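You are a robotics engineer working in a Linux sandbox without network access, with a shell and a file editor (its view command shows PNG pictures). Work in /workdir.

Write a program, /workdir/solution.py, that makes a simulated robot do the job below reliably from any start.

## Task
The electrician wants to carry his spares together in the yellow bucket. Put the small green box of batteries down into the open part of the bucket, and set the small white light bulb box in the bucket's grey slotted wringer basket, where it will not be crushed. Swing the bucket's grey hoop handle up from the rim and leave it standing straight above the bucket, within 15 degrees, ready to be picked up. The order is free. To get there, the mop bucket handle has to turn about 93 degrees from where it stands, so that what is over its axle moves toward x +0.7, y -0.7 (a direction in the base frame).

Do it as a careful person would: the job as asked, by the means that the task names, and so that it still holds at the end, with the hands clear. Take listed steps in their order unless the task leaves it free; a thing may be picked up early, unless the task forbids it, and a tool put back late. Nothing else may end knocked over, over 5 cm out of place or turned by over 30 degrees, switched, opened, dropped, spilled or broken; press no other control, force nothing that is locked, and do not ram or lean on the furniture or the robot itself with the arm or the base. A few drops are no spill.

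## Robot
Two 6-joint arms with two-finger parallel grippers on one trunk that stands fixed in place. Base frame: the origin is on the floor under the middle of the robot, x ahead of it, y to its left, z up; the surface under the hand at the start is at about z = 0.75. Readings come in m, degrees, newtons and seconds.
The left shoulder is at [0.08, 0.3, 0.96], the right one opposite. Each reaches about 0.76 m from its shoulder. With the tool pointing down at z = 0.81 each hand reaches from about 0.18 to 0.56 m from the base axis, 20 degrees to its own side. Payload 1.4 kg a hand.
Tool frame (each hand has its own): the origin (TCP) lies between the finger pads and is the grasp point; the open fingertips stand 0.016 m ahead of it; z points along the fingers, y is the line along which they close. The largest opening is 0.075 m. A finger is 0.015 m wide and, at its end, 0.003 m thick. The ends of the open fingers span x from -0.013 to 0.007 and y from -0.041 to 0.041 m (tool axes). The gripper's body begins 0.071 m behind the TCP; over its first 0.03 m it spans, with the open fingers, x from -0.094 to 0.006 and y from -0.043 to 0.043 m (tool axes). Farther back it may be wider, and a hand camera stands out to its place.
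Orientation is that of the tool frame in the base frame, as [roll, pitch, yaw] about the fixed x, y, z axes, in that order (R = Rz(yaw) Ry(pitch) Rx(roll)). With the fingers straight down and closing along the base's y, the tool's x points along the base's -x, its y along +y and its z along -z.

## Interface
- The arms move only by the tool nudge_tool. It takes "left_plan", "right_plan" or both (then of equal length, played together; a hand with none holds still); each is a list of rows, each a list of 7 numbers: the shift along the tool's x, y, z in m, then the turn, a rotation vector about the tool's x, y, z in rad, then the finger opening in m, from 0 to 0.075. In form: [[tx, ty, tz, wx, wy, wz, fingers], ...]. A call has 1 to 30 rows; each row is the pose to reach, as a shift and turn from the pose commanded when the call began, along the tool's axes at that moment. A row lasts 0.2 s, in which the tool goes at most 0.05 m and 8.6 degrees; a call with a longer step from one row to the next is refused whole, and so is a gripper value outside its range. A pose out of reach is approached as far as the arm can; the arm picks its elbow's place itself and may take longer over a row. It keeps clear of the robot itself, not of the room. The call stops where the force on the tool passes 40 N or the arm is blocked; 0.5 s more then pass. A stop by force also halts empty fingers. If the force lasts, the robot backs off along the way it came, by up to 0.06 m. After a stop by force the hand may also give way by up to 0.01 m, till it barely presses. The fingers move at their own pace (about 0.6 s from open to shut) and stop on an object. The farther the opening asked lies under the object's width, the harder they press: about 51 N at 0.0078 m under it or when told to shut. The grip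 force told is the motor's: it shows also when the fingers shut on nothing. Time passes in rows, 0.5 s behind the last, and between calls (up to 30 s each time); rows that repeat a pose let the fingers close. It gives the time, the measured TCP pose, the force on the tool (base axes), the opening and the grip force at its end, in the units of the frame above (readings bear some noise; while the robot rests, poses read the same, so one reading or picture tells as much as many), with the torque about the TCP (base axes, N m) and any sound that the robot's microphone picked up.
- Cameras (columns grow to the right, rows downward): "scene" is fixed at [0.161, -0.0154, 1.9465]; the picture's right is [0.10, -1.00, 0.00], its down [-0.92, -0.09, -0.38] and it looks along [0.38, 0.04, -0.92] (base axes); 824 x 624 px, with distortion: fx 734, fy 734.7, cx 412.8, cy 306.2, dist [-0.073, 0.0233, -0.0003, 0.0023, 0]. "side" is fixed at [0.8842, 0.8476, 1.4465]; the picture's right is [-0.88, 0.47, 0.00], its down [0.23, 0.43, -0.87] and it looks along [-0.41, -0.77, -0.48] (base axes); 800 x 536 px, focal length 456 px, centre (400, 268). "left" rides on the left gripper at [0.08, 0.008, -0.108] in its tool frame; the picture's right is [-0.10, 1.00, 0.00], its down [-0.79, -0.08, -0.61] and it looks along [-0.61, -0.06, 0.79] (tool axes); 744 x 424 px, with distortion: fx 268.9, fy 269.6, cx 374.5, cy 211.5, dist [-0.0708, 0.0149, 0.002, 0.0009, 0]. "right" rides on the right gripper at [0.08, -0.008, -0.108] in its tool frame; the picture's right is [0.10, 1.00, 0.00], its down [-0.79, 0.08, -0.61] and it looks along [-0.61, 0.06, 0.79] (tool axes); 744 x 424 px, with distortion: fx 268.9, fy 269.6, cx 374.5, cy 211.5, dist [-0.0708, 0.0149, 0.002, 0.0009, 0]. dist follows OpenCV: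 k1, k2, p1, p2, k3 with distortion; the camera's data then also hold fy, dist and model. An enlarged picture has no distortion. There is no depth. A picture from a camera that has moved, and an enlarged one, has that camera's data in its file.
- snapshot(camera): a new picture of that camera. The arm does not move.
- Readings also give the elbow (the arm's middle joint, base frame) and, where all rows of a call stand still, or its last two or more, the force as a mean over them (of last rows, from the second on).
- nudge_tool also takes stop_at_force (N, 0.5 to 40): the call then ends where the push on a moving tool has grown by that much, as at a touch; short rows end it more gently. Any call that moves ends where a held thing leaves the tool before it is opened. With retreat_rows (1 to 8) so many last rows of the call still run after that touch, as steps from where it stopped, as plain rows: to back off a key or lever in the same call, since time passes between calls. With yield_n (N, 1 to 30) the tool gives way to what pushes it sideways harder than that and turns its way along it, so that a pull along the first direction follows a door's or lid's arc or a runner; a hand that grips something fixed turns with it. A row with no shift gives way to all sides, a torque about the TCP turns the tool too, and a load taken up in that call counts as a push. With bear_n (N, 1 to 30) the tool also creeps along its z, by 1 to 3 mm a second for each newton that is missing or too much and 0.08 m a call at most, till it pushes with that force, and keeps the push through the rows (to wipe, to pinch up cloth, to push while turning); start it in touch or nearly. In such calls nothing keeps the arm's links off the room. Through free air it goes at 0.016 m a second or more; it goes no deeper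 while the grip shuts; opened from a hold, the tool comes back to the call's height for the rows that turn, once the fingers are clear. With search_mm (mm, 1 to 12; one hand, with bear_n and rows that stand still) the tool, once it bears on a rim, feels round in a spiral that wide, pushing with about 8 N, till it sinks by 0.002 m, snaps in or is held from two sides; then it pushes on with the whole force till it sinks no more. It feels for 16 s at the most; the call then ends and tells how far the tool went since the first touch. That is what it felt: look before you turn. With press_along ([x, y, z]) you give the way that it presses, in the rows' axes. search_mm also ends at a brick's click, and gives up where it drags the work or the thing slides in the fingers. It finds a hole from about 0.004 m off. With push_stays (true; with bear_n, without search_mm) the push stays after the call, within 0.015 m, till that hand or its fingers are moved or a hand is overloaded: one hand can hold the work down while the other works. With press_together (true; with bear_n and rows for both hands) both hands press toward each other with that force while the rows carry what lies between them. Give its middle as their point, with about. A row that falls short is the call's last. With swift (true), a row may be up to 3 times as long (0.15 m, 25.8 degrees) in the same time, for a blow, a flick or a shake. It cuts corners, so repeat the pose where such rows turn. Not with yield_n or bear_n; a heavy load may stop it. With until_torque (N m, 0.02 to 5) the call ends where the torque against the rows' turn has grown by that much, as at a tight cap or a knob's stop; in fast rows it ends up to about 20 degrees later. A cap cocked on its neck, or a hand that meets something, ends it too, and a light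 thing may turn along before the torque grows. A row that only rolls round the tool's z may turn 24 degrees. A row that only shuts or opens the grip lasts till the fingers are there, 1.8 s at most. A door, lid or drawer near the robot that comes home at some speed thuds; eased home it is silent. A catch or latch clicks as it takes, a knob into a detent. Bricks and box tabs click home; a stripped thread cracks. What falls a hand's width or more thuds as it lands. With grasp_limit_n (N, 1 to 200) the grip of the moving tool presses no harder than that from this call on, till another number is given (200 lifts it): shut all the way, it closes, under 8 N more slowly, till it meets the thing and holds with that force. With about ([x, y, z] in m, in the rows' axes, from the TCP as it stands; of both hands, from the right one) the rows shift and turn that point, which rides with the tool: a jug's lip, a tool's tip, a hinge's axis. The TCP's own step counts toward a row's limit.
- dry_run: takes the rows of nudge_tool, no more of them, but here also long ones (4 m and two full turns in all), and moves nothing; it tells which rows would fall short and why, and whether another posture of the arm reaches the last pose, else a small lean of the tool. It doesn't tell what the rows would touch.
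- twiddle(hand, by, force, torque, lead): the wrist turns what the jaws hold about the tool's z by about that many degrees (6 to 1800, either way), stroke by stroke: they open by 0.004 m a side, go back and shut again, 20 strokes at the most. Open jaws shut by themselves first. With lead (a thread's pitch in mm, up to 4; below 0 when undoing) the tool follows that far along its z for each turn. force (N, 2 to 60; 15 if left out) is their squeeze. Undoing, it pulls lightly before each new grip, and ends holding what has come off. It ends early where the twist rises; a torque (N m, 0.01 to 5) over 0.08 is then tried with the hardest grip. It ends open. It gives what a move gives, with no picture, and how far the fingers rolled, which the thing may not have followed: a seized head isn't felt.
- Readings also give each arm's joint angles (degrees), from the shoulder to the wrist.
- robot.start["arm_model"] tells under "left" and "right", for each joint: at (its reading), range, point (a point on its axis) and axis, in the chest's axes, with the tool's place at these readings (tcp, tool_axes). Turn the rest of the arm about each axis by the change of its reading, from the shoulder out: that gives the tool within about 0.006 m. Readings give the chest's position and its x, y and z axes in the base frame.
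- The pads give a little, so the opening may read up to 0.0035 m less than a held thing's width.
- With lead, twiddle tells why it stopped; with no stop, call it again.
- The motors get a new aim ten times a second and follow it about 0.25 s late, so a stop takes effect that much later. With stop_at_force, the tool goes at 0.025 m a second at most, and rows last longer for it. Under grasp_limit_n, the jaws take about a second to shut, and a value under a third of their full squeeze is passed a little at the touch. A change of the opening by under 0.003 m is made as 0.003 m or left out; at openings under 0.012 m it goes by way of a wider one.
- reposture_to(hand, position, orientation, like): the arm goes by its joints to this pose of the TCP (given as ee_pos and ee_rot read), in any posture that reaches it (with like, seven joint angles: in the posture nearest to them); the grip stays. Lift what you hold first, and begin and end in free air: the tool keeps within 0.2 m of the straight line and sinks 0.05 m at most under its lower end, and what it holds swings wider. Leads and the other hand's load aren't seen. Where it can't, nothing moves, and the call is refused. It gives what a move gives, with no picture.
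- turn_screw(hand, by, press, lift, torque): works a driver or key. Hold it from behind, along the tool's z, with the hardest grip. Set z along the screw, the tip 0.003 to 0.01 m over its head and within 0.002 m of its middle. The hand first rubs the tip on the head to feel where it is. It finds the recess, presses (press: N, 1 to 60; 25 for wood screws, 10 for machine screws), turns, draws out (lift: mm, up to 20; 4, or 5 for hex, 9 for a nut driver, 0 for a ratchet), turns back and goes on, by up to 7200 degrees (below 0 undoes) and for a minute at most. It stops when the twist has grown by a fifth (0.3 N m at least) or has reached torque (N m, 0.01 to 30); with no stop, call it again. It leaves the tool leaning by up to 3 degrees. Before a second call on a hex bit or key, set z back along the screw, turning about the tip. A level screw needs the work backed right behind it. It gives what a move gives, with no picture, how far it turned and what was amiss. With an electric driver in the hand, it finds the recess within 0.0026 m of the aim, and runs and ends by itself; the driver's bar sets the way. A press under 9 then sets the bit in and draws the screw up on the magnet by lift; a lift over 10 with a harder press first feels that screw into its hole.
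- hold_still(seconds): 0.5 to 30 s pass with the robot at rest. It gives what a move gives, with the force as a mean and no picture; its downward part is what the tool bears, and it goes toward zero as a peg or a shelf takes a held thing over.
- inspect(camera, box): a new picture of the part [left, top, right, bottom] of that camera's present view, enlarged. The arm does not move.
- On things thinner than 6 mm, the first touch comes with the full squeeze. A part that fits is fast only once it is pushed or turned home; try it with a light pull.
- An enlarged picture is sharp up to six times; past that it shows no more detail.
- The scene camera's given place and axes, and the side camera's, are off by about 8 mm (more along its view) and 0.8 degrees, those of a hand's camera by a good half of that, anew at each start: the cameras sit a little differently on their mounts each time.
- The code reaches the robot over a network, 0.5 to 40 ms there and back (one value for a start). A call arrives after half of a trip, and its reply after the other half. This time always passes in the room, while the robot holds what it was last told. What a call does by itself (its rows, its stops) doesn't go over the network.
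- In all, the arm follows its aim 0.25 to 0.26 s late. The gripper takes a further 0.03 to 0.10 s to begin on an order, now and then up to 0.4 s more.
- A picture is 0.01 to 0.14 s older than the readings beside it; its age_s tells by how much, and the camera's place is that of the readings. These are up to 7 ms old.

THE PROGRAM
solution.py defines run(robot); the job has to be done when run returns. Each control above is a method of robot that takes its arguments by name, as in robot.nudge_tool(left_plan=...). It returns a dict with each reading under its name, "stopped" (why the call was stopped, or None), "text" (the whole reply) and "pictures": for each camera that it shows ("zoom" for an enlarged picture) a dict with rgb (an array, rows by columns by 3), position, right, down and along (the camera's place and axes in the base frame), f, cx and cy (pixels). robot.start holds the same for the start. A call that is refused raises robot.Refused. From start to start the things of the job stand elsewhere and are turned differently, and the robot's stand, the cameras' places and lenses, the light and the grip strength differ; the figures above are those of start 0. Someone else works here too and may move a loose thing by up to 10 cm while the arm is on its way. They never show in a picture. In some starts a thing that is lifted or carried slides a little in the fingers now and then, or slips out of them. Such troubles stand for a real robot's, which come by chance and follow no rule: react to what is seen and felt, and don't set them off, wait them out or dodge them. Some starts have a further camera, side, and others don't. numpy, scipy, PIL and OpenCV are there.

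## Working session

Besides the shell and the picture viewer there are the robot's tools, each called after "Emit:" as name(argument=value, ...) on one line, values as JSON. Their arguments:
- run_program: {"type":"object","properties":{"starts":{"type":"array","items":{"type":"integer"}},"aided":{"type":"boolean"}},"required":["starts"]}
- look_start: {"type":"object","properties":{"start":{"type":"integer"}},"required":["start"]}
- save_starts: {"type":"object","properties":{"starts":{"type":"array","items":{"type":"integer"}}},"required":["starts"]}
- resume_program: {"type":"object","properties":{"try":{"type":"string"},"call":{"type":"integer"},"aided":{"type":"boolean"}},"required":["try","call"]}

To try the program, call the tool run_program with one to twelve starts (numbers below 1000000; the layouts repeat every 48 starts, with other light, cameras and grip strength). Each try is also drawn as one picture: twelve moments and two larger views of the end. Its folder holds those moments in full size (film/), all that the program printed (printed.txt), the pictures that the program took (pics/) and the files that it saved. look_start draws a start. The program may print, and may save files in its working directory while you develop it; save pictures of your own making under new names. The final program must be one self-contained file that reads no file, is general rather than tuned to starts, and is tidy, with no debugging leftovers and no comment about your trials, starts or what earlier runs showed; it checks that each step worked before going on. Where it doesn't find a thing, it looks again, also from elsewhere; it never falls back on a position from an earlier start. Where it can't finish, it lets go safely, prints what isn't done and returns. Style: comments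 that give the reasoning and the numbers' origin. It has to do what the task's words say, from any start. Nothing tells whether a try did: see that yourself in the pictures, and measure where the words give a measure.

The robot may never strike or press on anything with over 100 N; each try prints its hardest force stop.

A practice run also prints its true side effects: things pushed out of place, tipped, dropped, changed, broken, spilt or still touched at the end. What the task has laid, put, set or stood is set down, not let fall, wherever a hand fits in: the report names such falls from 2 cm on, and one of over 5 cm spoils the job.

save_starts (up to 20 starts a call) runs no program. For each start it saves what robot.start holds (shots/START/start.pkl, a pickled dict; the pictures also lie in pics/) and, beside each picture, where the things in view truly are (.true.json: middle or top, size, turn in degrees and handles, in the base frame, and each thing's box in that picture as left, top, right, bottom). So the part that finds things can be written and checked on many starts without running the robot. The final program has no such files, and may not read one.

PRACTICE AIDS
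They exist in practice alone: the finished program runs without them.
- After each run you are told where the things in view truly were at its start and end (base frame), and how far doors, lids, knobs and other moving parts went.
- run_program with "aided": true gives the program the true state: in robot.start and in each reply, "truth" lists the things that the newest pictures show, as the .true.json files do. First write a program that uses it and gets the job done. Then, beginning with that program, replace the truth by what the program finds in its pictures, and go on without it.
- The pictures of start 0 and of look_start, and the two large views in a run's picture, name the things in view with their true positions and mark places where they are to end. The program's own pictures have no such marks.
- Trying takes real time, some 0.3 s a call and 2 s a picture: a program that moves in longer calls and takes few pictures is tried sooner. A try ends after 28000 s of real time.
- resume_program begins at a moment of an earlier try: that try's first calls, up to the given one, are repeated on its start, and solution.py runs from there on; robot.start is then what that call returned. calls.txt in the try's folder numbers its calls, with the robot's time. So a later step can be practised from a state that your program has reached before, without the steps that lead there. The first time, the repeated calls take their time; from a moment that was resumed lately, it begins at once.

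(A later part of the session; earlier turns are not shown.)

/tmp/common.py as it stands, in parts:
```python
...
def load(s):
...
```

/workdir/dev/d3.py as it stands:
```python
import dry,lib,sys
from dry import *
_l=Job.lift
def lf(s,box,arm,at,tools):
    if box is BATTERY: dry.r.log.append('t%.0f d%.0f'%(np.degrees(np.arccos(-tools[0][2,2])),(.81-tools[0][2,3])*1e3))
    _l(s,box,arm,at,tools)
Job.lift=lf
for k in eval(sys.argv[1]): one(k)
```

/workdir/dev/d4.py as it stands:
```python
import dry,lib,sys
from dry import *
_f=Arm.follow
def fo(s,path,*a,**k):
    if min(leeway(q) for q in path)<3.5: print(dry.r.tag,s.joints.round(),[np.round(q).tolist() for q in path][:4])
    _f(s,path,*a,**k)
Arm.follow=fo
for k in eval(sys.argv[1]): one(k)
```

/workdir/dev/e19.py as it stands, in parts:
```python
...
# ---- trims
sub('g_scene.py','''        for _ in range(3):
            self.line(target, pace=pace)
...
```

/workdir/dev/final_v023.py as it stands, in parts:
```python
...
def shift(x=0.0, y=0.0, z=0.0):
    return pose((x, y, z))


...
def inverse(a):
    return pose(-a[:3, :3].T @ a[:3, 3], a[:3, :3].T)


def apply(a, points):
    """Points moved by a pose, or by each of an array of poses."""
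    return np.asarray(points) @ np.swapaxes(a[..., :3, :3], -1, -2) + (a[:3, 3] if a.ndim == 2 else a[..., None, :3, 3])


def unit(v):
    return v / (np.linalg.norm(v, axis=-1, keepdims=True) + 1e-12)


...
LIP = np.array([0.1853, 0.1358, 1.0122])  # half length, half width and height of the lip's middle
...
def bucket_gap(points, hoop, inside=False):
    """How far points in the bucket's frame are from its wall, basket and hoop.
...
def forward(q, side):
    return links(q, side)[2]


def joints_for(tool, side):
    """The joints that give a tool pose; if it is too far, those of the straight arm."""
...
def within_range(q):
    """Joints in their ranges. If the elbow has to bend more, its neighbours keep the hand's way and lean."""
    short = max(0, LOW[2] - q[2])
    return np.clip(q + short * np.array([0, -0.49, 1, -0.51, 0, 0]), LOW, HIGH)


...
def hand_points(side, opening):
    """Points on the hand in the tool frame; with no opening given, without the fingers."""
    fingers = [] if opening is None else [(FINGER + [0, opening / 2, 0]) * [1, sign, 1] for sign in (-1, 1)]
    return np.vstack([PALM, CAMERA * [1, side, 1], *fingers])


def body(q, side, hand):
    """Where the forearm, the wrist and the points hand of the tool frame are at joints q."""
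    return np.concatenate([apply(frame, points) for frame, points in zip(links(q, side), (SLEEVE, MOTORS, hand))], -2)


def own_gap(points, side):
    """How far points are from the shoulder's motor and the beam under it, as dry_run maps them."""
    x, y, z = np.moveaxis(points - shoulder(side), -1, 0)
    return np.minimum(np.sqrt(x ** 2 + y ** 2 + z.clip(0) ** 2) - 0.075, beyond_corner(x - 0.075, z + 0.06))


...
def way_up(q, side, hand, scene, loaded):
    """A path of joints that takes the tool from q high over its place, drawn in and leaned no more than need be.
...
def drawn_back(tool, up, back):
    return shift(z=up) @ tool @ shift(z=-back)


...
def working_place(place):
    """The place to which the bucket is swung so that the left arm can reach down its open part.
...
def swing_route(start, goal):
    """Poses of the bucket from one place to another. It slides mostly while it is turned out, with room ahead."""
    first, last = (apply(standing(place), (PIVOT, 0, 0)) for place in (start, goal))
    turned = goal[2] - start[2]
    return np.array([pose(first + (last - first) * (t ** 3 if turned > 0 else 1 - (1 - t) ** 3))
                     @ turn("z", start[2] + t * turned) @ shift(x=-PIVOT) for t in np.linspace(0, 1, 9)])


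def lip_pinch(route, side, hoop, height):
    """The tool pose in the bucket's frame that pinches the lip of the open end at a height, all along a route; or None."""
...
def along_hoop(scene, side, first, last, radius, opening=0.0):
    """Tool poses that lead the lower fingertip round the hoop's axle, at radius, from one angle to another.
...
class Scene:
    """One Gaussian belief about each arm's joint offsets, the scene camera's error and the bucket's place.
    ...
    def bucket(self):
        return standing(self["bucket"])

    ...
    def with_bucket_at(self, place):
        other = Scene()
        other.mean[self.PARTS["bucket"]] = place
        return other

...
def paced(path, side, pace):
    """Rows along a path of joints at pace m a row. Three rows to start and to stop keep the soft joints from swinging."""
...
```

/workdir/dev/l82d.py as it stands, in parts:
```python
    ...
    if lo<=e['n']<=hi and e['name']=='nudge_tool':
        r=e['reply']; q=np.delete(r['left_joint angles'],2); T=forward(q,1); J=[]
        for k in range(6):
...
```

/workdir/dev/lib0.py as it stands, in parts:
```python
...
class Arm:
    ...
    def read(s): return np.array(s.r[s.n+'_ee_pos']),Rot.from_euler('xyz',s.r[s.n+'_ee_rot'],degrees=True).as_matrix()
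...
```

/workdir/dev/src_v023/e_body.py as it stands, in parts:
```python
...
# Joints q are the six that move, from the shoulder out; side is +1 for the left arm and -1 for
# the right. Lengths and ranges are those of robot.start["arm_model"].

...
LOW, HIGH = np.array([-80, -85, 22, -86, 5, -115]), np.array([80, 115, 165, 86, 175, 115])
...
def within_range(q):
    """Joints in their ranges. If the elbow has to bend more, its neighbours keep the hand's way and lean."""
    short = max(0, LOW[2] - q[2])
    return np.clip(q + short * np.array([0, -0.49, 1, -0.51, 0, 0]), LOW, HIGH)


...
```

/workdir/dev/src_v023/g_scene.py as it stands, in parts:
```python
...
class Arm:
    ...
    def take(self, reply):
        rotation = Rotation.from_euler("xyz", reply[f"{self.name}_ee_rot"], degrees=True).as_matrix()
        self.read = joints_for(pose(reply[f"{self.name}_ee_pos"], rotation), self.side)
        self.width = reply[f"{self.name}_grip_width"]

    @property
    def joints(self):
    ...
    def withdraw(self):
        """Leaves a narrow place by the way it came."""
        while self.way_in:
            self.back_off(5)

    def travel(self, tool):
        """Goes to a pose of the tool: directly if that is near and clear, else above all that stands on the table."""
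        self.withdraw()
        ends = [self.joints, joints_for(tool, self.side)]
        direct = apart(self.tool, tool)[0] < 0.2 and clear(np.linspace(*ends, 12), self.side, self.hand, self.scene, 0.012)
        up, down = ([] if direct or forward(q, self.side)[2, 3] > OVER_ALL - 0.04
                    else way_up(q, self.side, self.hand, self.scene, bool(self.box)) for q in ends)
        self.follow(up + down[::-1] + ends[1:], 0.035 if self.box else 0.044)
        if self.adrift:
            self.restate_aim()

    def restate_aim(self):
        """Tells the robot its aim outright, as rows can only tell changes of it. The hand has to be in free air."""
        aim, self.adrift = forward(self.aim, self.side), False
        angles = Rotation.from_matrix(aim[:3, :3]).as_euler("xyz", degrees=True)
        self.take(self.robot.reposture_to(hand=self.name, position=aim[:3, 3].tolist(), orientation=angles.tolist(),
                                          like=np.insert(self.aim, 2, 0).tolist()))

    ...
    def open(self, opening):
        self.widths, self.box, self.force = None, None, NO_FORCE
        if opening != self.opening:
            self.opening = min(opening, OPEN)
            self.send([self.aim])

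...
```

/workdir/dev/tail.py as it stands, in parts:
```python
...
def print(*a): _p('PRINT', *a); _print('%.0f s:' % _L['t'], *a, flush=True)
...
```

```bash
cd /workdir/dev; cp final_v023.py ../solution.py; cd /workdir/runs; grep -n "stow_battery" 024_start207/trace.txt | head; awk '$1>135 && $1<215' 024_start207/trace.txt | cut -c1-230
```

```text
58:  91.0 #40   stow_battery 
117: 170.6 #84   stow_battery 
 137.8 #67      follow l err [-1.8  1.1 -3.1] 0.2deg sag [ 0.  0. -4.] q [-14.  65.  50.  33.  44. -49.] F [-8.8, -2.9, 1.2] w 0.0749 f [0.  0.  0.2]
 137.8 #68      close_up [0.7118 0.2818 0.7774] yaw 123.1 up [-0.01 -0.    1.  ] like 0.74 believed [0.7155 0.2828 0.7768] like 0.45 true ([0.727, 0.267, 0.78], 124.0, 0)
 139.4 #69      follow l err [-1.1  0.8 -2.4] 0.4deg sag [-0.  0. -4.] q [-14.  67.  46.  38.  43. -52.] F [-8.9, -3.9, 0.9] w 0.0749 f [0.  0.  0.4]
 139.4 #69      lift R 0.652 askew -55 tool [0.6962 0.3049 0.7744] az -51 tilt 54
 142.2 #70       follow l err [17.3  8.8 36.3] 5.5deg sag [-17. -11. -45.] q [-10.  81.  24.  35.  45. -45.] F [-11.6, 0.1, 6.6] w 0.0749 f [ 0.   0.  -0.2]
 142.2 #70       open 0.075
 144.3 #71       follow l err [-7.  -1.3 -9.8] 2.5deg sag [ 5.  3. 18.] q [-13.  69.  37.  39.  43. -49.] F [15.8, 4.5, -2.4] w 0.0749 f [0. 0. 0.]
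 144.3 #71     handle load 
 144.3 #71     open 0.075
 146.9 #72     follow l err [ 4.8 -0.3  3. ] 0.5deg sag [-5. -1.  3.] q [ 2. 36. 87. 11. 90.  0.] F [6.0, 0.7, 0.8] w 0.0749 f [ 0.   0.  -0.2]
 146.9 #73     close_up [0.7155 0.2817 0.7788] yaw 125.1 up [-0.   -0.01  1.  ] like 0.67 believed [0.7155 0.2828 0.7768] like 0.53 true ([0.727, 0.267, 0.78], 124.0, 0)
 146.9 #73     handle battery box
 150.0 #74      follow l err [-2.1  1.7 -3.7] 0.7deg sag [-0. -0. -4.] q [-14.  65.  50.  34.  44. -49.] F [-14.6, -4.9, 0.1] w 0.0749 f [0.  0.  0.1]
 150.0 #75      close_up [0.7122 0.2821 0.7766] yaw 123.7 up [-0.01  0.    1.  ] like 0.75 believed [0.7155 0.2817 0.7788] like 0.44 true ([0.727, 0.267, 0.78], 124.0, 0)
 151.7 #76      follow l err [-1.6  0.1 -3.3] 0.4deg sag [-0.  1. -4.] q [-14.  65.  49.  35.  43. -51.] F [0.1, 0.1, 0.4] w 0.0749 f [0.  0.  0.3]
 151.7 #76      lift R 0.652 askew -55 tool [0.6964 0.3051 0.7736] az -50 tilt 54
 154.5 #77       follow l err [1.8 2.4 5.8] 0.8deg sag [ -4.  -5. -14.] q [ -9.  81.  30.  33.  46. -44.] F [-15.9, -2.5, 3.9] w 0.0749 f [ 0.   0.  -0.1]
 156.4 #78       follow l err [ -3.4  -0.6 -10.3] 1.1deg sag [ 1. -1.  0.] q [ -9.  82.  30.  34.  46. -45.] F [10.6, 2.9, 0.1] w 0.0748 f [0.  0.  0.4]
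 158.8 #79       follow l err [1.3 1.2 6.6] 0.5deg sag [ 3. -1.  9.] q [ -9.  81.  29.  35.  46. -45.] F [7.4, 1.4, -1.3] w 0.0749 f [ 0.  0. -0.]
 160.7 #80       grip (35, np.float64(0.032), np.float64(0.045)) True w 0.0400
 163.5 #81          !! stops so far: 1, the hardest at 40 N | stopped in row 9 (left hand): the force on the tool passed its limit at 40 N (the readings are from after the stop); the commanded pose is now the measured one
 163.5 #81   PRINT Trouble with putting the battery box in the bucket: the left arm was stopped: stopped in row 9 (left hand): the force on the tool passed its limit at 40 N (the readings are from after the stop); the commanded po
 163.5 #81   find_bucket 
 169.8 #82       !! stops so far: 1, the hardest at 40 N
 169.8 #82    follow l err [-7.3  3.   1.7] 3.4deg sag [ 9. -0. 12.] q [-28. -13.  94.  47.  87.  -0.] F [2.6, -0.4, 0.8] w 0.0400 f [0.  0.  3.4]
 170.6 #84    measure_bucket True 0.86 [  0.5563  -0.0033 109.8671] true ([0.558, -0.009], 110.0, 0, 93.0) L [-0.2  0.5  0.   4.1  3.6  2.1] R [ 0.6 -0.3  0.1  0.8 -0.7  0.1]
 170.6 #84   HOOP seen 90.0 true 93.0
 170.6 #84   stow_battery 
 170.6 #84    lower 
 176.0 #85        !! stops so far: 1, the hardest at 40 N
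 176.0 #85     follow l err [  1.2  -2.6 -10. ] 1.6deg sag [ 1. -3. 20.] q [17. 35. 32. 74. 83. 39.] F [-9.5, 2.8, -11.1] w 0.0400 f [0.  0.  3.9]
 176.0 #86     in_hand step [-0.0058 -0.      0.0037 -0.0018  0.0043  0.0039] like 0.62 true ([0.552, 0.092, 1.107], 176.0, 38)
 176.0 #86     measure_bucket True 0.79 [  0.5533  -0.0018 109.9706] true ([0.558, -0.009], 110.0, 0, 93.0) L [-0.2  0.6  0.1  4.1  3.5  2.1] R [ 0.6 -0.3  0.1  0.8 -0.7  0.1]
 176.0 #86     descent clearance 0.0056 end [0.056  0.034  0.8073] yaw 122.6 up [0.91 0.03 0.42]
 180.2 #87        !! stops so far: 1, the hardest at 40 N
 180.2 #87     follow l err [-1.  -1.7 -5. ] 1.0deg sag [ 3. -4. 10.] q [17. 38. 33. 78. 83. 39.] F [-8.1, 2.5, -8.4] w 0.0400 f [0.  0.  4.3]
 181.9 #88        !! stops so far: 1, the hardest at 40 N
 181.9 #88     follow l err [2.4 0.7 6.4] 1.5deg sag [ 2. -1. 17.] q [17. 37. 33. 77. 83. 39.] F [-2.9, 0.3, -5.1] w 0.0400 f [0.  0.  3.8]
 181.9 #89     in_hand step [ 0.0001  0.0002 -0.0004  0.0052  0.008  -0.0068] like 0.59 true ([0.543, 0.096, 1.075], 177.0, 40)
 181.9 #89     measure_bucket True 0.88 [  0.5529  -0.     110.5147] true ([0.558, -0.009], 110.0, 0, 93.0) L [-0.1  0.6  0.   4.1  3.5  2. ] R [ 0.6 -0.3  0.1  0.8 -0.7  0.1]
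 185.1 #90        !! stops so far: 1, the hardest at 40 N
 185.1 #90     follow l err [-0.8  0.2 -1.8] 0.3deg sag [ 1. -6.  4.] q [18. 40. 38. 78. 81. 42.] F [-4.3, 2.8, -3.4] w 0.0400 f [0. 0. 4.]
 185.1 #91     in_hand step [ 0.0001  0.0001  0.0001  0.0049  0.0033 -0.0032] like 0.62 true ([0.529, 0.084, 1.017], 178.0, 47)
 185.1 #91     measure_bucket True 0.75 [  0.552   -0.0008 110.6599] true ([0.558, -0.009], 110.0, 0, 93.0) L [-0.2  0.5 -0.1  4.   3.4  1.9] R [ 0.6 -0.3  0.1  0.8 -0.7  0.1]
 188.2 #92        !! stops so far: 1, the hardest at 40 N
 188.2 #92     follow l err [ 1.7 -0.9 -0.3] 0.4deg sag [-0. -5.  3.] q [21. 47. 38. 78. 76. 43.] F [0.1, 1.1, -0.4] w 0.0400 f [0. 0. 4.]
 190.5 #93        !! stops so far: 1, the hardest at 40 N
 190.5 #93     follow l err [ 0.4  2.3 -3.3] 0.5deg sag [ 1. -5.  6.] q [20. 53. 43. 74. 65. 44.] F [-14.6, 3.3, -5.6] w 0.0399 f [0.  0.  4.2]
 194.9 #94        !! stops so far: 1, the hardest at 40 N
 194.9 #94     follow l err [ 0.7 -1.6 -1.7] 0.3deg sag [-1. -3.  7.] q [22. 63. 38. 80. 66. 77.] F [7.2, -1.8, 0.2] w 0.0399 f [0.  0.  4.3]
 197.4 #95        !! stops so far: 1, the hardest at 40 N
 197.4 #95     follow l err [-0.1 -2.1 -4.2] 0.9deg sag [ 0. -2.  9.] q [23. 68. 34. 79. 79. 79.] F [-1.7, 1.0, -3.0] w 0.0399 f [0.  0.  4.6]
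 199.2 #96        !! stops so far: 1, the hardest at 40 N
 199.2 #96     follow l err [ 0.2 -1.3  1.4] 0.4deg sag [ 1. -0.  4.] q [23. 67. 36. 78. 79. 79.] F [8.7, -2.7, 0.6] w 0.0399 f [0. 0. 0.]
 200.4 #97        !! stops so far: 1, the hardest at 40 N
 200.4 #97     open 0.048
 204.1 #98        !! stops so far: 1, the hardest at 40 N
 204.1 #98     follow l err [-1.2  1.  -2.1] 0.2deg sag [ 2. -0.  8.] q [21. 57. 42. 76. 65. 54.] F [-0.9, 0.3, -2.2] w 0.0479 f [0. 0. 0.]
 204.1 #99     close_up [0.5045 0.0523 0.8061] yaw 156.4 up [1.   0.01 0.  ] like 0.53 believed [0.51   0.0524 0.8112] like 0.23 true ([0.518, 0.04, 0.794], -153.0, 90)
 206.8 #100       !! stops so far: 1, the hardest at 40 N
 206.8 #100    open 0.020
 210.2 #101       !! stops so far: 1, the hardest at 40 N
 210.2 #101    follow l err [0.6 0.5 0. ] 0.1deg sag [2. 2. 9.] q [18. 40. 37. 78. 81. 42.] F [-1.2, 0.2, -4.0] w 0.0196 f [0. 0. 0.]
 212.6 #102       !! stops so far: 1, the hardest at 40 N
 212.6 #102    follow l err [ 0.2  0.3 -1.9] 0.3deg sag [-1.  1. 12.] q [16. 33. 32. 74. 83. 39.] F [-5.1, 0.2, -5.7] w 0.0196 f [0. 0. 0.]
 212.6 #102 attempt putting the battery box in the bucket True cpu 41
 212.6 #102 attempt turning the bucket back
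 212.6 #102  swing_back 
 212.6 #102   swing [  0.552   -0.0008 110.6599] -> [ 0.5952 -0.05   45.9463]
 213.6 #103       !! stops so far: 1, the hardest at 40 N
 213.6 #103    open 0.055
```

```bash
cd /workdir/runs; awk '/swing_back/{f=1} f' 024_start194/trace.txt | cut -c1-230 | head -45
```

```text
 196.8 #92   swing_back 
 196.8 #92    swing [  0.5341  -0.0416 105.164 ] -> [ 0.5656 -0.0984 43.5141]
 197.8 #93     open 0.055
 200.5 #94     follow l err [ 2.2 -2.4  0.8] 0.5deg sag [-3.  2.  2.] q [ 44.  15.  79.  59. 148.  59.] F [5.3, -5.0, 3.4] w 0.0549 f [ 0.   0.  -0.1]
 200.5 #95     measure_bucket True 0.88 [  0.5349  -0.0417 105.387 ] true ([0.527, -0.032], 106.0, 0, 93.0) L [ 1.  -0.3 -0.1 -2.9 -0.1  1.7] R [-1.6  0.4 -0.3  2.  -0.1  2.6]
 202.6 #96     follow l err [1.1 0.  0.5] 0.2deg sag [-2.  2.  1.] q [ 42.  14.  83.  53. 147.  56.] F [1.3, -3.5, 1.4] w 0.0549 f [ 0.   0.  -0.1]
 204.5 #97     follow l err [ 0.  -0.5 -2.3] 0.3deg sag [ 0.  1. -5.] q [ 39.  15.  93.  39. 146.  52.] F [-1.6, -1.2, 2.3] w 0.0549 f [0.  0.  0.1]
 205.7 #98     grip (200, 0.007, 0.022) True w 0.0141
 205.7 #98     drag [0.1784 0.0253 1.0182] yaw 105.0 up [-0.88  0.   -0.47]
 208.8 #99      follow l err [ 4.7  8.  -1.4] 4.6deg sag [-1. -8. -1.] q [ 30.  19.  93.  12. 124.  24.] F [-7.4, 4.6, -2.8] w 0.0135 f [0.  0.  0.1]
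 208.8 #100     measure_bucket True 0.75 [ 0.5718 -0.0599 89.1634] true ([0.565, -0.05], 90.0, 0, 93.0) L [ 1.1 -0.3 -0.1 -2.9 -0.1  1.7] R [-1.6  0.4 -0.3  2.  -0.1  2.6]
 213.1 #101     follow l err [ 6.3  9.5 -0.6] 5.7deg sag [-5. -9. -5.] q [ 24.  27.  83.   8. 101.   9.] F [-4.5, 3.1, -1.1] w 0.0135 f [0.  0.  0.1]
 213.1 #102     measure_bucket True 0.82 [ 0.5595 -0.0855 69.2016] true ([0.554, -0.076], 70.0, 0, 93.0) L [ 1.1 -0.3 -0.1 -2.9 -0.1  1.7] R [-1.7  0.4 -0.3  2.  -0.1  2.6]
 216.9 #103     follow l err [4.3 6.9 0.1] 5.1deg sag [-3. -6. -7.] q [21. 41. 60. 16. 81. -1.] F [-6.6, 1.6, -0.7] w 0.0135 f [0.  0.  0.1]
 216.9 #104     measure_bucket True 0.79 [ 0.5535 -0.0962 50.4757] true ([0.548, -0.086], 51.0, 0, 93.0) L [ 1.1 -0.3 -0.1 -2.9 -0.1  1.7] R [-1.7  0.4 -0.3  2.  -0.1  2.6]
 220.2 #105     follow l err [2.6 6.4 1.6] 5.5deg sag [ -1.  -5. -10.] q [19. 56. 32. 31. 73. -5.] F [-2.9, 0.8, 1.0] w 0.0132 f [0.  0.  0.1]
 220.2 #106     measure_bucket True 0.77 [ 0.5585 -0.0945 42.8219] true ([0.554, -0.085], 43.0, 0, 93.0) L [ 1.1 -0.3 -0.1 -2.9 -0.1  1.7] R [-1.7  0.4 -0.3  2.  -0.1  2.6]
 224.3 #109    relax l err [ 0.3 -0.1  0.4] 0.8deg sag [-0.  0. -0.] q [19. 58. 29. 33. 73. -2.] F [-5.3, 2.8, -2.6] w 0.0126 f [0.  0.  0.1]
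 225.4 #110    open 0.055
 227.2 #111    follow l err [1.2 0.5 0.4] 0.5deg sag [-1.  1. -9.] q [18. 56. 20. 43. 72. -2.] F [-5.4, 1.6, -0.6] w 0.0552 f [0. 0. 0.]
 227.2 #112    measure_bucket True 0.78 [ 0.5585 -0.0949 42.829 ] true ([0.554, -0.084], 43.0, 0, 93.0) L [ 1.1 -0.3 -0.1 -2.9 -0.1  1.7] R [-1.7  0.4 -0.3  2.  -0.1  2.6]
 227.2 #112 attempt turning the bucket back True cpu 47
 227.2 #112 attempt raising the hoop
 227.2 #112  raise_hoop 
 227.2 #112   push_hoop 
 227.2 #112    lift_hoop 
 228.9 #113     open 0.040
 234.1 #114     follow l err [ 0.1 -0.  -1.2] 0.4deg sag [-1. -0. -3.] q [ 17.  13. 151. -71.  60.  89.] F [0.9, 1.4, 2.3] w 0.0402 f [0.  0.  0.1]
 234.1 #115     measure_bucket True 0.92 [ 0.5621 -0.0985 42.9007] true ([0.554, -0.084], 43.0, 0, 93.0) L [ 1.  -0.4  0.1 -3.2 -0.1  1.5] R [-1.6  0.4 -0.3  2.  -0.1  2.6]
 236.4 #116     follow l err [ 1.  -0.5 -0.3] 0.3deg sag [ 1. -1. -2.] q [ 21.  20. 141. -69.  64.  89.] F [-2.1, 2.6, 0.6] w 0.0402 f [0.  0.  0.1]
 236.4 #117     measure_bucket True 0.83 [ 0.5616 -0.0978 42.8526] true ([0.554, -0.084], 43.0, 0, 93.0) L [ 1.  -0.4  0.1 -3.  -0.1  1.5] R [-1.6  0.4 -0.3  2.  -0.1  2.6]
 238.8 #118     follow l err [ 1.  -0.2 -0.6] 0.2deg sag [ 1. -2. -3.] q [ 22.  22. 137. -67.  65.  89.] F [-5.3, 2.6, 1.2] w 0.0402 f [0.  0.  0.1]
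 241.5 #119     grip (15, 0.003, 0.02) True w 0.0078
 245.0 #120     follow l err [ 0.3  0.5 -4.7] 0.4deg sag [ 0. -2. 11.] q [ 23.  11. 131. -41.  66.  85.] F [-0.3, 0.3, -3.9] w 0.0078 f [0.  0.  0.1]
 249.9 #121     follow l err [-1.4  1.8 -3.8] 0.8deg sag [ 3. -3.  0.] q [25. 10. 98. 15. 71. 78.] F [-3.7, 4.4, -0.3] w 0.0078 f [0.  0.  0.1]
 250.8 #122     open 0.025
 258.6 #124    follow l err [ 1.2  0.7 -5.2] 0.7deg sag [ 0. -3. -2.] q [30. 41. 39. 37. 75. 82.] F [-6.1, 5.0, -3.4] w 0.0249 f [0. 0. 0.]
 259.5 #125    open 0.050
 262.8 #126    follow l err [ 0.2 -0.6  0. ] 0.2deg sag [-2.  3.  5.] q [28. 20. 74. 24. 73. 81.] F [7.9, -4.5, 4.4] w 0.0498 f [ 0.  0. -0.]
 262.8 #126   find_bucket 
 266.5 #127    follow l err [-1.   0.8  0.6] 0.3deg sag [-3.  0. -2.] q [-25. -10.  90.  50.  90.   0.] F [3.1, 0.8, 3.4] w 0.0498 f [ 0.  0. -0.]
 266.5 #128    measure_bucket True 0.77 [ 0.556  -0.0924 43.1419] true ([0.554, -0.085], 43.0, 0, 2.2) L [ 1.  -0.4  0.1 -3.  -0.1  1.5] R [-1.6  0.4 -0.3  2.  -0.1  2.6]
 266.5 #128   HOOP seen 0.0 true 2.2
 266.5 #128 attempt raising the hoop True cpu 51
 266.5 #128 attempt taking the hands away
```

```bash
cd /workdir/dev; cat > trav.py <<'E'
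import sys, importlib.util, numpy as np
sp=importlib.util.spec_from_file_location('s',sys.argv[1]); S=importlib.util.module_from_spec(sp); sp.loader.exec_module(S); globals().update({k:v for k,v in vars(S).items() if not k.startswith('__')})
np.set_printoptions(suppress=True,linewidth=200,precision=3)
rng=np.random.default_rng(0); out=[]
for k in range(60):
    home=np.array([[0.577,-0.095,45],[0.613,-0.059,45],[0.577,-0.024,45],[0.542,-0.059,45],[0.613,0.012,45]][k%5])+rng.normal(size=3)*[.007,.007,1.5]
    goal=home-np.r_[0.014*unit(home[:2]),0]
    pinch=lip_pinch(swing_route(working_place(home),goal),1,93,LIP[2]+0.006)
    if pinch is None: continue
    sc=Scene().with_bucket_at(goal+rng.normal(size=3)*[.006,.006,2])
    q0=within_range(joints_for(drawn_back(sc.bucket@pinch,0.04,0.025),1)+rng.normal(size=6)*[.5,1,2,2,2,2])
    tool=along_hoop(sc,1,93,80,0.1455)[0]@shift(z=-0.06); q1=joints_for(tool,1); hand=hand_points(1,0.04)
    if hasattr(S,'way_between'): path=np.array([q0]+way_between(q0,q1,1,hand,sc,False)); up=down=[]
    else:
        up,down=(way_up(q,1,hand,sc,False) for q in (q0,q1)); path=np.array([q0]+up+down[::-1]+[q1])
    rows=paced(path,1,0.044); pts=body(rows,1,hand); g=bucket_gap(apply(inverse(sc.bucket),pts),93).min(1)
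    out.append((g[2:].min(),k%5,int(g[2:].argmin())+3,len(rows),len(up),len(down),own_gap(pts,1).min(),path))
out.sort(key=lambda o:o[0])
print([ (round(o[0]*1e3),o[1]) for o in out])
for o in out[:3]: print(o[:7]); print(o[7].round(), forward(o[7],1)[:,:3,3])
E
OMP_NUM_THREADS=1 timeout 100 python trav.py final_v023.py
```

```text
[(46, 3), (46, 0), (46, 3), (47, 3), (47, 3), (47, 3), (47, 0), (47, 0), (47, 3), (47, 0), (47, 0), (47, 0), (47, 0), (47, 0), (48, 0), (48, 2), (48, 2), (48, 1), (48, 2), (48, 0), (48, 2), (48, 3), (48, 1), (48, 0), (48, 3), (48, 3), (49, 3), (49, 2), (49, 2), (49, 1), (49, 0), (49, 2), (49, 1), (49, 2), (49, 2), (49, 1), (49, 4), (49, 1), (49, 1), (49, 3), (49, 3), (49, 4), (50, 1), (50, 2), (50, 2), (50, 1), (50, 2), (50, 1), (50, 1), (50, 4), (50, 4), (50, 4), (51, 4), (51, 4), (51, 4), (51, 1), (52, 4), (52, 4), (52, 4), (52, 4)]
(np.float64(0.04562922188113105), 3, 20, 23, 1, 1, np.float64(0.0412644526073096))
[[ 20.  31.  63.  25.  83.  -4.]
 [ 20.  22.  62.  23.  82.  -4.]
 [ 19. -34. 138. -12.  66.  89.]
 [ 20.   2. 164. -74.  67.  89.]] [[0.609 0.076 1.081]
 [0.591 0.084 1.17 ]
 [0.342 0.091 1.17 ]
 [0.358 0.079 0.991]]
(np.float64(0.0458508833810843), 0, 20, 22, 1, 1, np.float64(0.06561169924647535))
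[[ 22.  38.  50.  32.  88.  -1.]
 [ 22.  31.  47.  33.  87.  -1.]
 [ 27. -27. 135. -15.  77.  90.]
 [ 28.   7. 159. -74.  78.  90.]] [[0.626 0.069 1.072]
 [0.607 0.077 1.17 ]
 [0.362 0.06  1.17 ]
 [0.377 0.048 0.991]]
(np.float64(0.04587916934190584), 3, 20, 23, 1, 1, np.float64(0.04472048180900172))
[[ 20.  32.  62.  28.  87.   0.]
 [ 20.  25.  55.  32.  87.   1.]
 [ 19. -33. 137. -12.  69.  89.]
 [ 21.   3. 164. -74.  70.  89.]] [[0.612 0.093 1.061]
 [0.594 0.1   1.17 ]
 [0.349 0.09  1.17 ]
 [0.365 0.079 0.991]]
```

```bash
cd /workdir/runs; python - <<'E'
import cv2,glob,numpy as np
a=cv2.imread('023_start194/film/11_286s.png'); print(a.shape)
fs=sorted(glob.glob('024_start207/pics/*_left.png')); print([f[-12:-9] for f in fs]); print(sorted(glob.glob('024_start207/film/*')))
h,w=a.shape[:2]
c=cv2.resize(a[int(h*.35):int(h*.85),int(w*.35):int(w*.9)],(800,560))
b=cv2.resize(cv2.imread(sorted(glob.glob('024_start207/film/*'))[7]),(800,560))
cv2.imwrite('/tmp/m.png',np.hstack([c,b]))
E
```

```text
(400, 640, 3)
['000', '007', '009', '012', '060', '064', '083', '086', '092', '094', '107', '111', '113', '123', '130', '148', '150']
['024_start207/film/00_0s.png', '024_start207/film/01_20s.png', '024_start207/film/02_42s.png', '024_start207/film/03_68s.png', '024_start207/film/04_94s.png', '024_start207/film/05_113s.png', '024_start207/film/06_121s.png', '024_start207/film/07_147s.png', '024_start207/film/08_180s.png', '024_start207/film/09_225s.png', '024_start207/film/10_241s.png', '024_start207/film/11_280s.png']
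```

View /tmp/m.png

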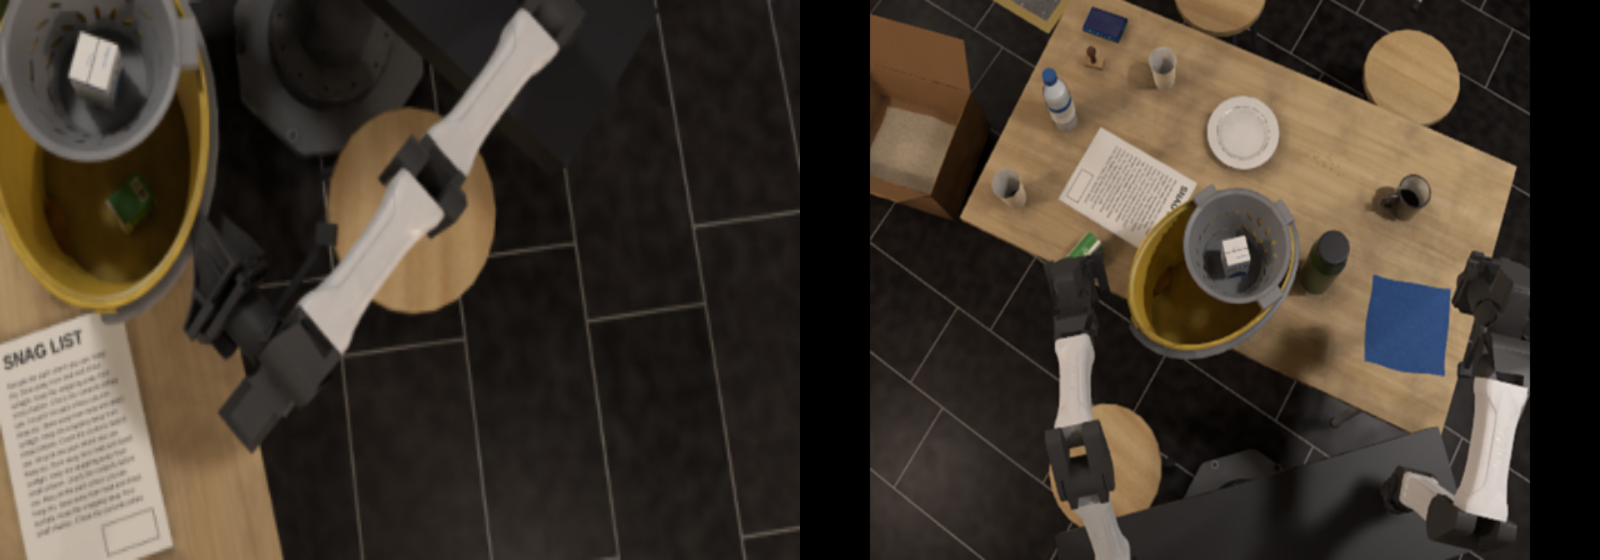

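```bash
cd /workdir/dev; python - <<'E'
import pickle,glob
s=pickle.load(open(sorted(glob.glob('/workdir/shots/*/start.pkl'))[0],'rb'))
print([k for k in s if 'joint' in k], s['left_joint angles'], [j['range'] for j in (s['arm_model']['left'] if isinstance(s['arm_model']['left'],list) else s['arm_model']['left']['joints'])])
L=pickle.load(open('/workdir/runs/024_start194/log.pkl','rb'))
print({e['name'] for e in L if 'left_joint angles' not in e['reply']}, [(e['n'],e['reply']['left_joint angles'][3], round(e['arms']['left']['aim'][2],1)) for e in L if 104<e['n']<115 and 'left_joint angles' in e['reply']])
L=pickle.load(open('/workdir/runs/024_start207/log.pkl','rb'))
print([(e['n'],e['reply'].get('left_joint angles')) for e in L if e['name']=='reposture_to' or e['n'] in (70,77,81)])
from ed import sub
def rep(f,a,b):
    p='src/'+f; s=open(p).read(); assert s.count(a)==1,(f,a); open(p,'w').write(s.replace(a,b))
rep('e_body.py','''    """Joints in their ranges. If the elbow has to bend more, its neighbours keep the hand's way and lean."""
    short = max(0, LOW[2] - q[2])
''','''    """Joints to aim at, in their ranges. If the elbow has to bend more, its neighbours keep the hand's way and lean."""
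    short = max(0, 26 - q[2])  # at 26 degrees the wrist is 3 mm short of full stretch, so sag cannot carry it through
''')
rep('g_scene.py','''        self.width = reply[f"{self.name}_grip_width"]
''','''        self.width = reply[f"{self.name}_grip_width"]
        self.elbow = reply[f"{self.name}_joint angles"][3]  # the tool's pose does not tell which way it is bent
''')
rep('g_scene.py','''        self.withdraw()
        ends = [self.joints''','''        if self.elbow < 18:  # straight or bent backward, it would not fold as the hand draws in
            self.aim = within_range(self.read)
            self.restate_aim()
        self.withdraw()
        ends = [self.joints''')
rep('g_scene.py','''        """Tells the robot its aim outright, as rows can only tell changes of it. The hand has to be in free air."""''',
 '''        """Tells the robot its aim and posture outright, as rows can only tell changes. The hand has to be free."""''')
E
grep -n "grip_width" dry.py d2.py d3.py d4.py | cut -c1-220
```

```text
dry.py:54:            s.cmd[h]=C; s.st=dict(s.st); s.st[h+'_ee_pos']=list(T[:3,3]); s.st[h+'_ee_rot']=list(Rotation.from_matrix(T[:3,:3]).as_euler('xyz',degrees=True)); s.st[h+'_grip_width']=w
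Traceback (most recent call last):
  File "<stdin>", line 3, in <module>
KeyError: 'joints'
```

```bash
cd /workdir/dev; python - <<'E'
import pickle,glob
s=pickle.load(open(sorted(glob.glob('/workdir/shots/*/start.pkl'))[0],'rb'))
print([k for k in s if 'joint' in k], s['left_joint angles'], str(s['arm_model']['left'])[:700])
L=pickle.load(open('/workdir/runs/024_start194/log.pkl','rb'))
print({e['name'] for e in L if 'left_joint angles' not in e['reply']}, [(e['n'],e['reply']['left_joint angles'][3], round(float(e['arms']['left']['aim'][2]),1)) for e in L if 104<e['n']<115 and 'left_joint angles' in e['reply']])
L=pickle.load(open('/workdir/runs/024_start207/log.pkl','rb'))
print([(e['n'],e['reply'].get('left_joint angles')) for e in L if e['name']=='reposture_to' or e['n'] in (70,77,81)])
def rep(f,a,b):
    p='src/'+f; s=open(p).read(); assert s.count(a)==1,(f,a); open(p,'w').write(s.replace(a,b))
rep('e_body.py','''    """Joints in their ranges. If the elbow has to bend more, its neighbours keep the hand's way and lean."""
    short = max(0, LOW[2] - q[2])
''','''    """Joints to aim at, in their ranges. If the elbow has to bend more, its neighbours keep the hand's way and lean."""
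    short = max(0, 26 - q[2])  # at 26 degrees the wrist is 3 mm short of full stretch, so sag cannot carry it through
''')
rep('g_scene.py','''        self.width = reply[f"{self.name}_grip_width"]
''','''        self.width = reply[f"{self.name}_grip_width"]
        self.elbow = reply[f"{self.name}_joint angles"][3]  # the tool's pose does not tell which way it is bent
''')
rep('g_scene.py','''        self.withdraw()
        ends = [self.joints''','''        if self.elbow < 18:  # straight or bent backward, it would not fold as the hand draws in
            self.aim = within_range(self.read)
            self.restate_aim()
        self.withdraw()
        ends = [self.joints''')
rep('g_scene.py','''        """Tells the robot its aim outright, as rows can only tell changes of it. The hand has to be in free air."""''',
 '''        """Tells the robot its aim and posture outright, as rows can only tell changes. The hand has to be free."""''')
E
./build.sh final; OMP_NUM_THREADS=1 timeout 100 python dry.py "[2]" 2>&1 | tail -5 | cut -c1-250
```

```text
['left_joint angles', 'right_joint angles'] [-0.3, 26.6, 0.0, 93.3, 60.0, 90.4, -0.2] {'at': [-0.26, 26.61, 0.0, 93.3, 59.95, 90.39, -0.25], 'range': [[-148.0, 173.0], [-88.0, 118.0], [0.0, 0.0], [2.0, 175.0], [-88.0, 88.0], [2.0, 178.0], [-118.0, 118.0]], 'point': [[0.06, 0.3, -0.0409], [0.08, 0.3001, 0.0], [0.08, 0.3001, 0.0], [0.1983, 0.3006, 0.236], [0.4405, 0.3017, 0.1659], [0.4802, 0.3019, 0.092], [0.4408, 0.302, 0.0566]], 'axis': [[0.0, 0.0, -1.0], [-0.0046, 1.0, 0.0], [0.0, 0.0, 0.0], [-0.0046, 1.0, 0.0], [-0.0046, 1.0, 0.0], [1.0, 0.0046, 0.0024], [-0.0023, -0.0069, 1.0]], 'slides': [False, False, False, False, False, False, False], 'tcp': [0.3971, 0.3029, -0.0745], 'tool_axes': [[-1.0, -0.0003, -0.0023], [-0.0004, 1.0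, 0.0069], [0.0023, 0.0069, -1.0]]}
{'snapshot', 'inspect'} [(105, 32.2, 59.2), (107, 30.1, 32.5), (108, 26.7, 32.5), (109, 28.1, 29.9), (110, 27.0, 27.0), (111, 17.5, 27.0), (113, 17.7, 22.0), (114, 150.8, 22.0)]
[(70, [-9.4, 80.5, 0.0, 24.4, 30.4, 41.2, -47.5]), (77, [-9.0, 80.0, 0.0, 30.5, 28.9, 42.0, -46.5]), (81, [-9.6, 75.5, 0.0, 27.8, 41.4, 42.2, -47.8]), (83, [-25.2, -11.3, 0.0, 90.8, 45.8, 86.4, -2.0])]
1826 ../solution.py
2 ['clr 22 uv -67 0 lean 2', 'swing', 'clr 7 uv 68 15 lean 23 ld 11 24', 'swing', 'OK'] t 186 calls 81 pics 36 {'lower:bucket': 4}
```

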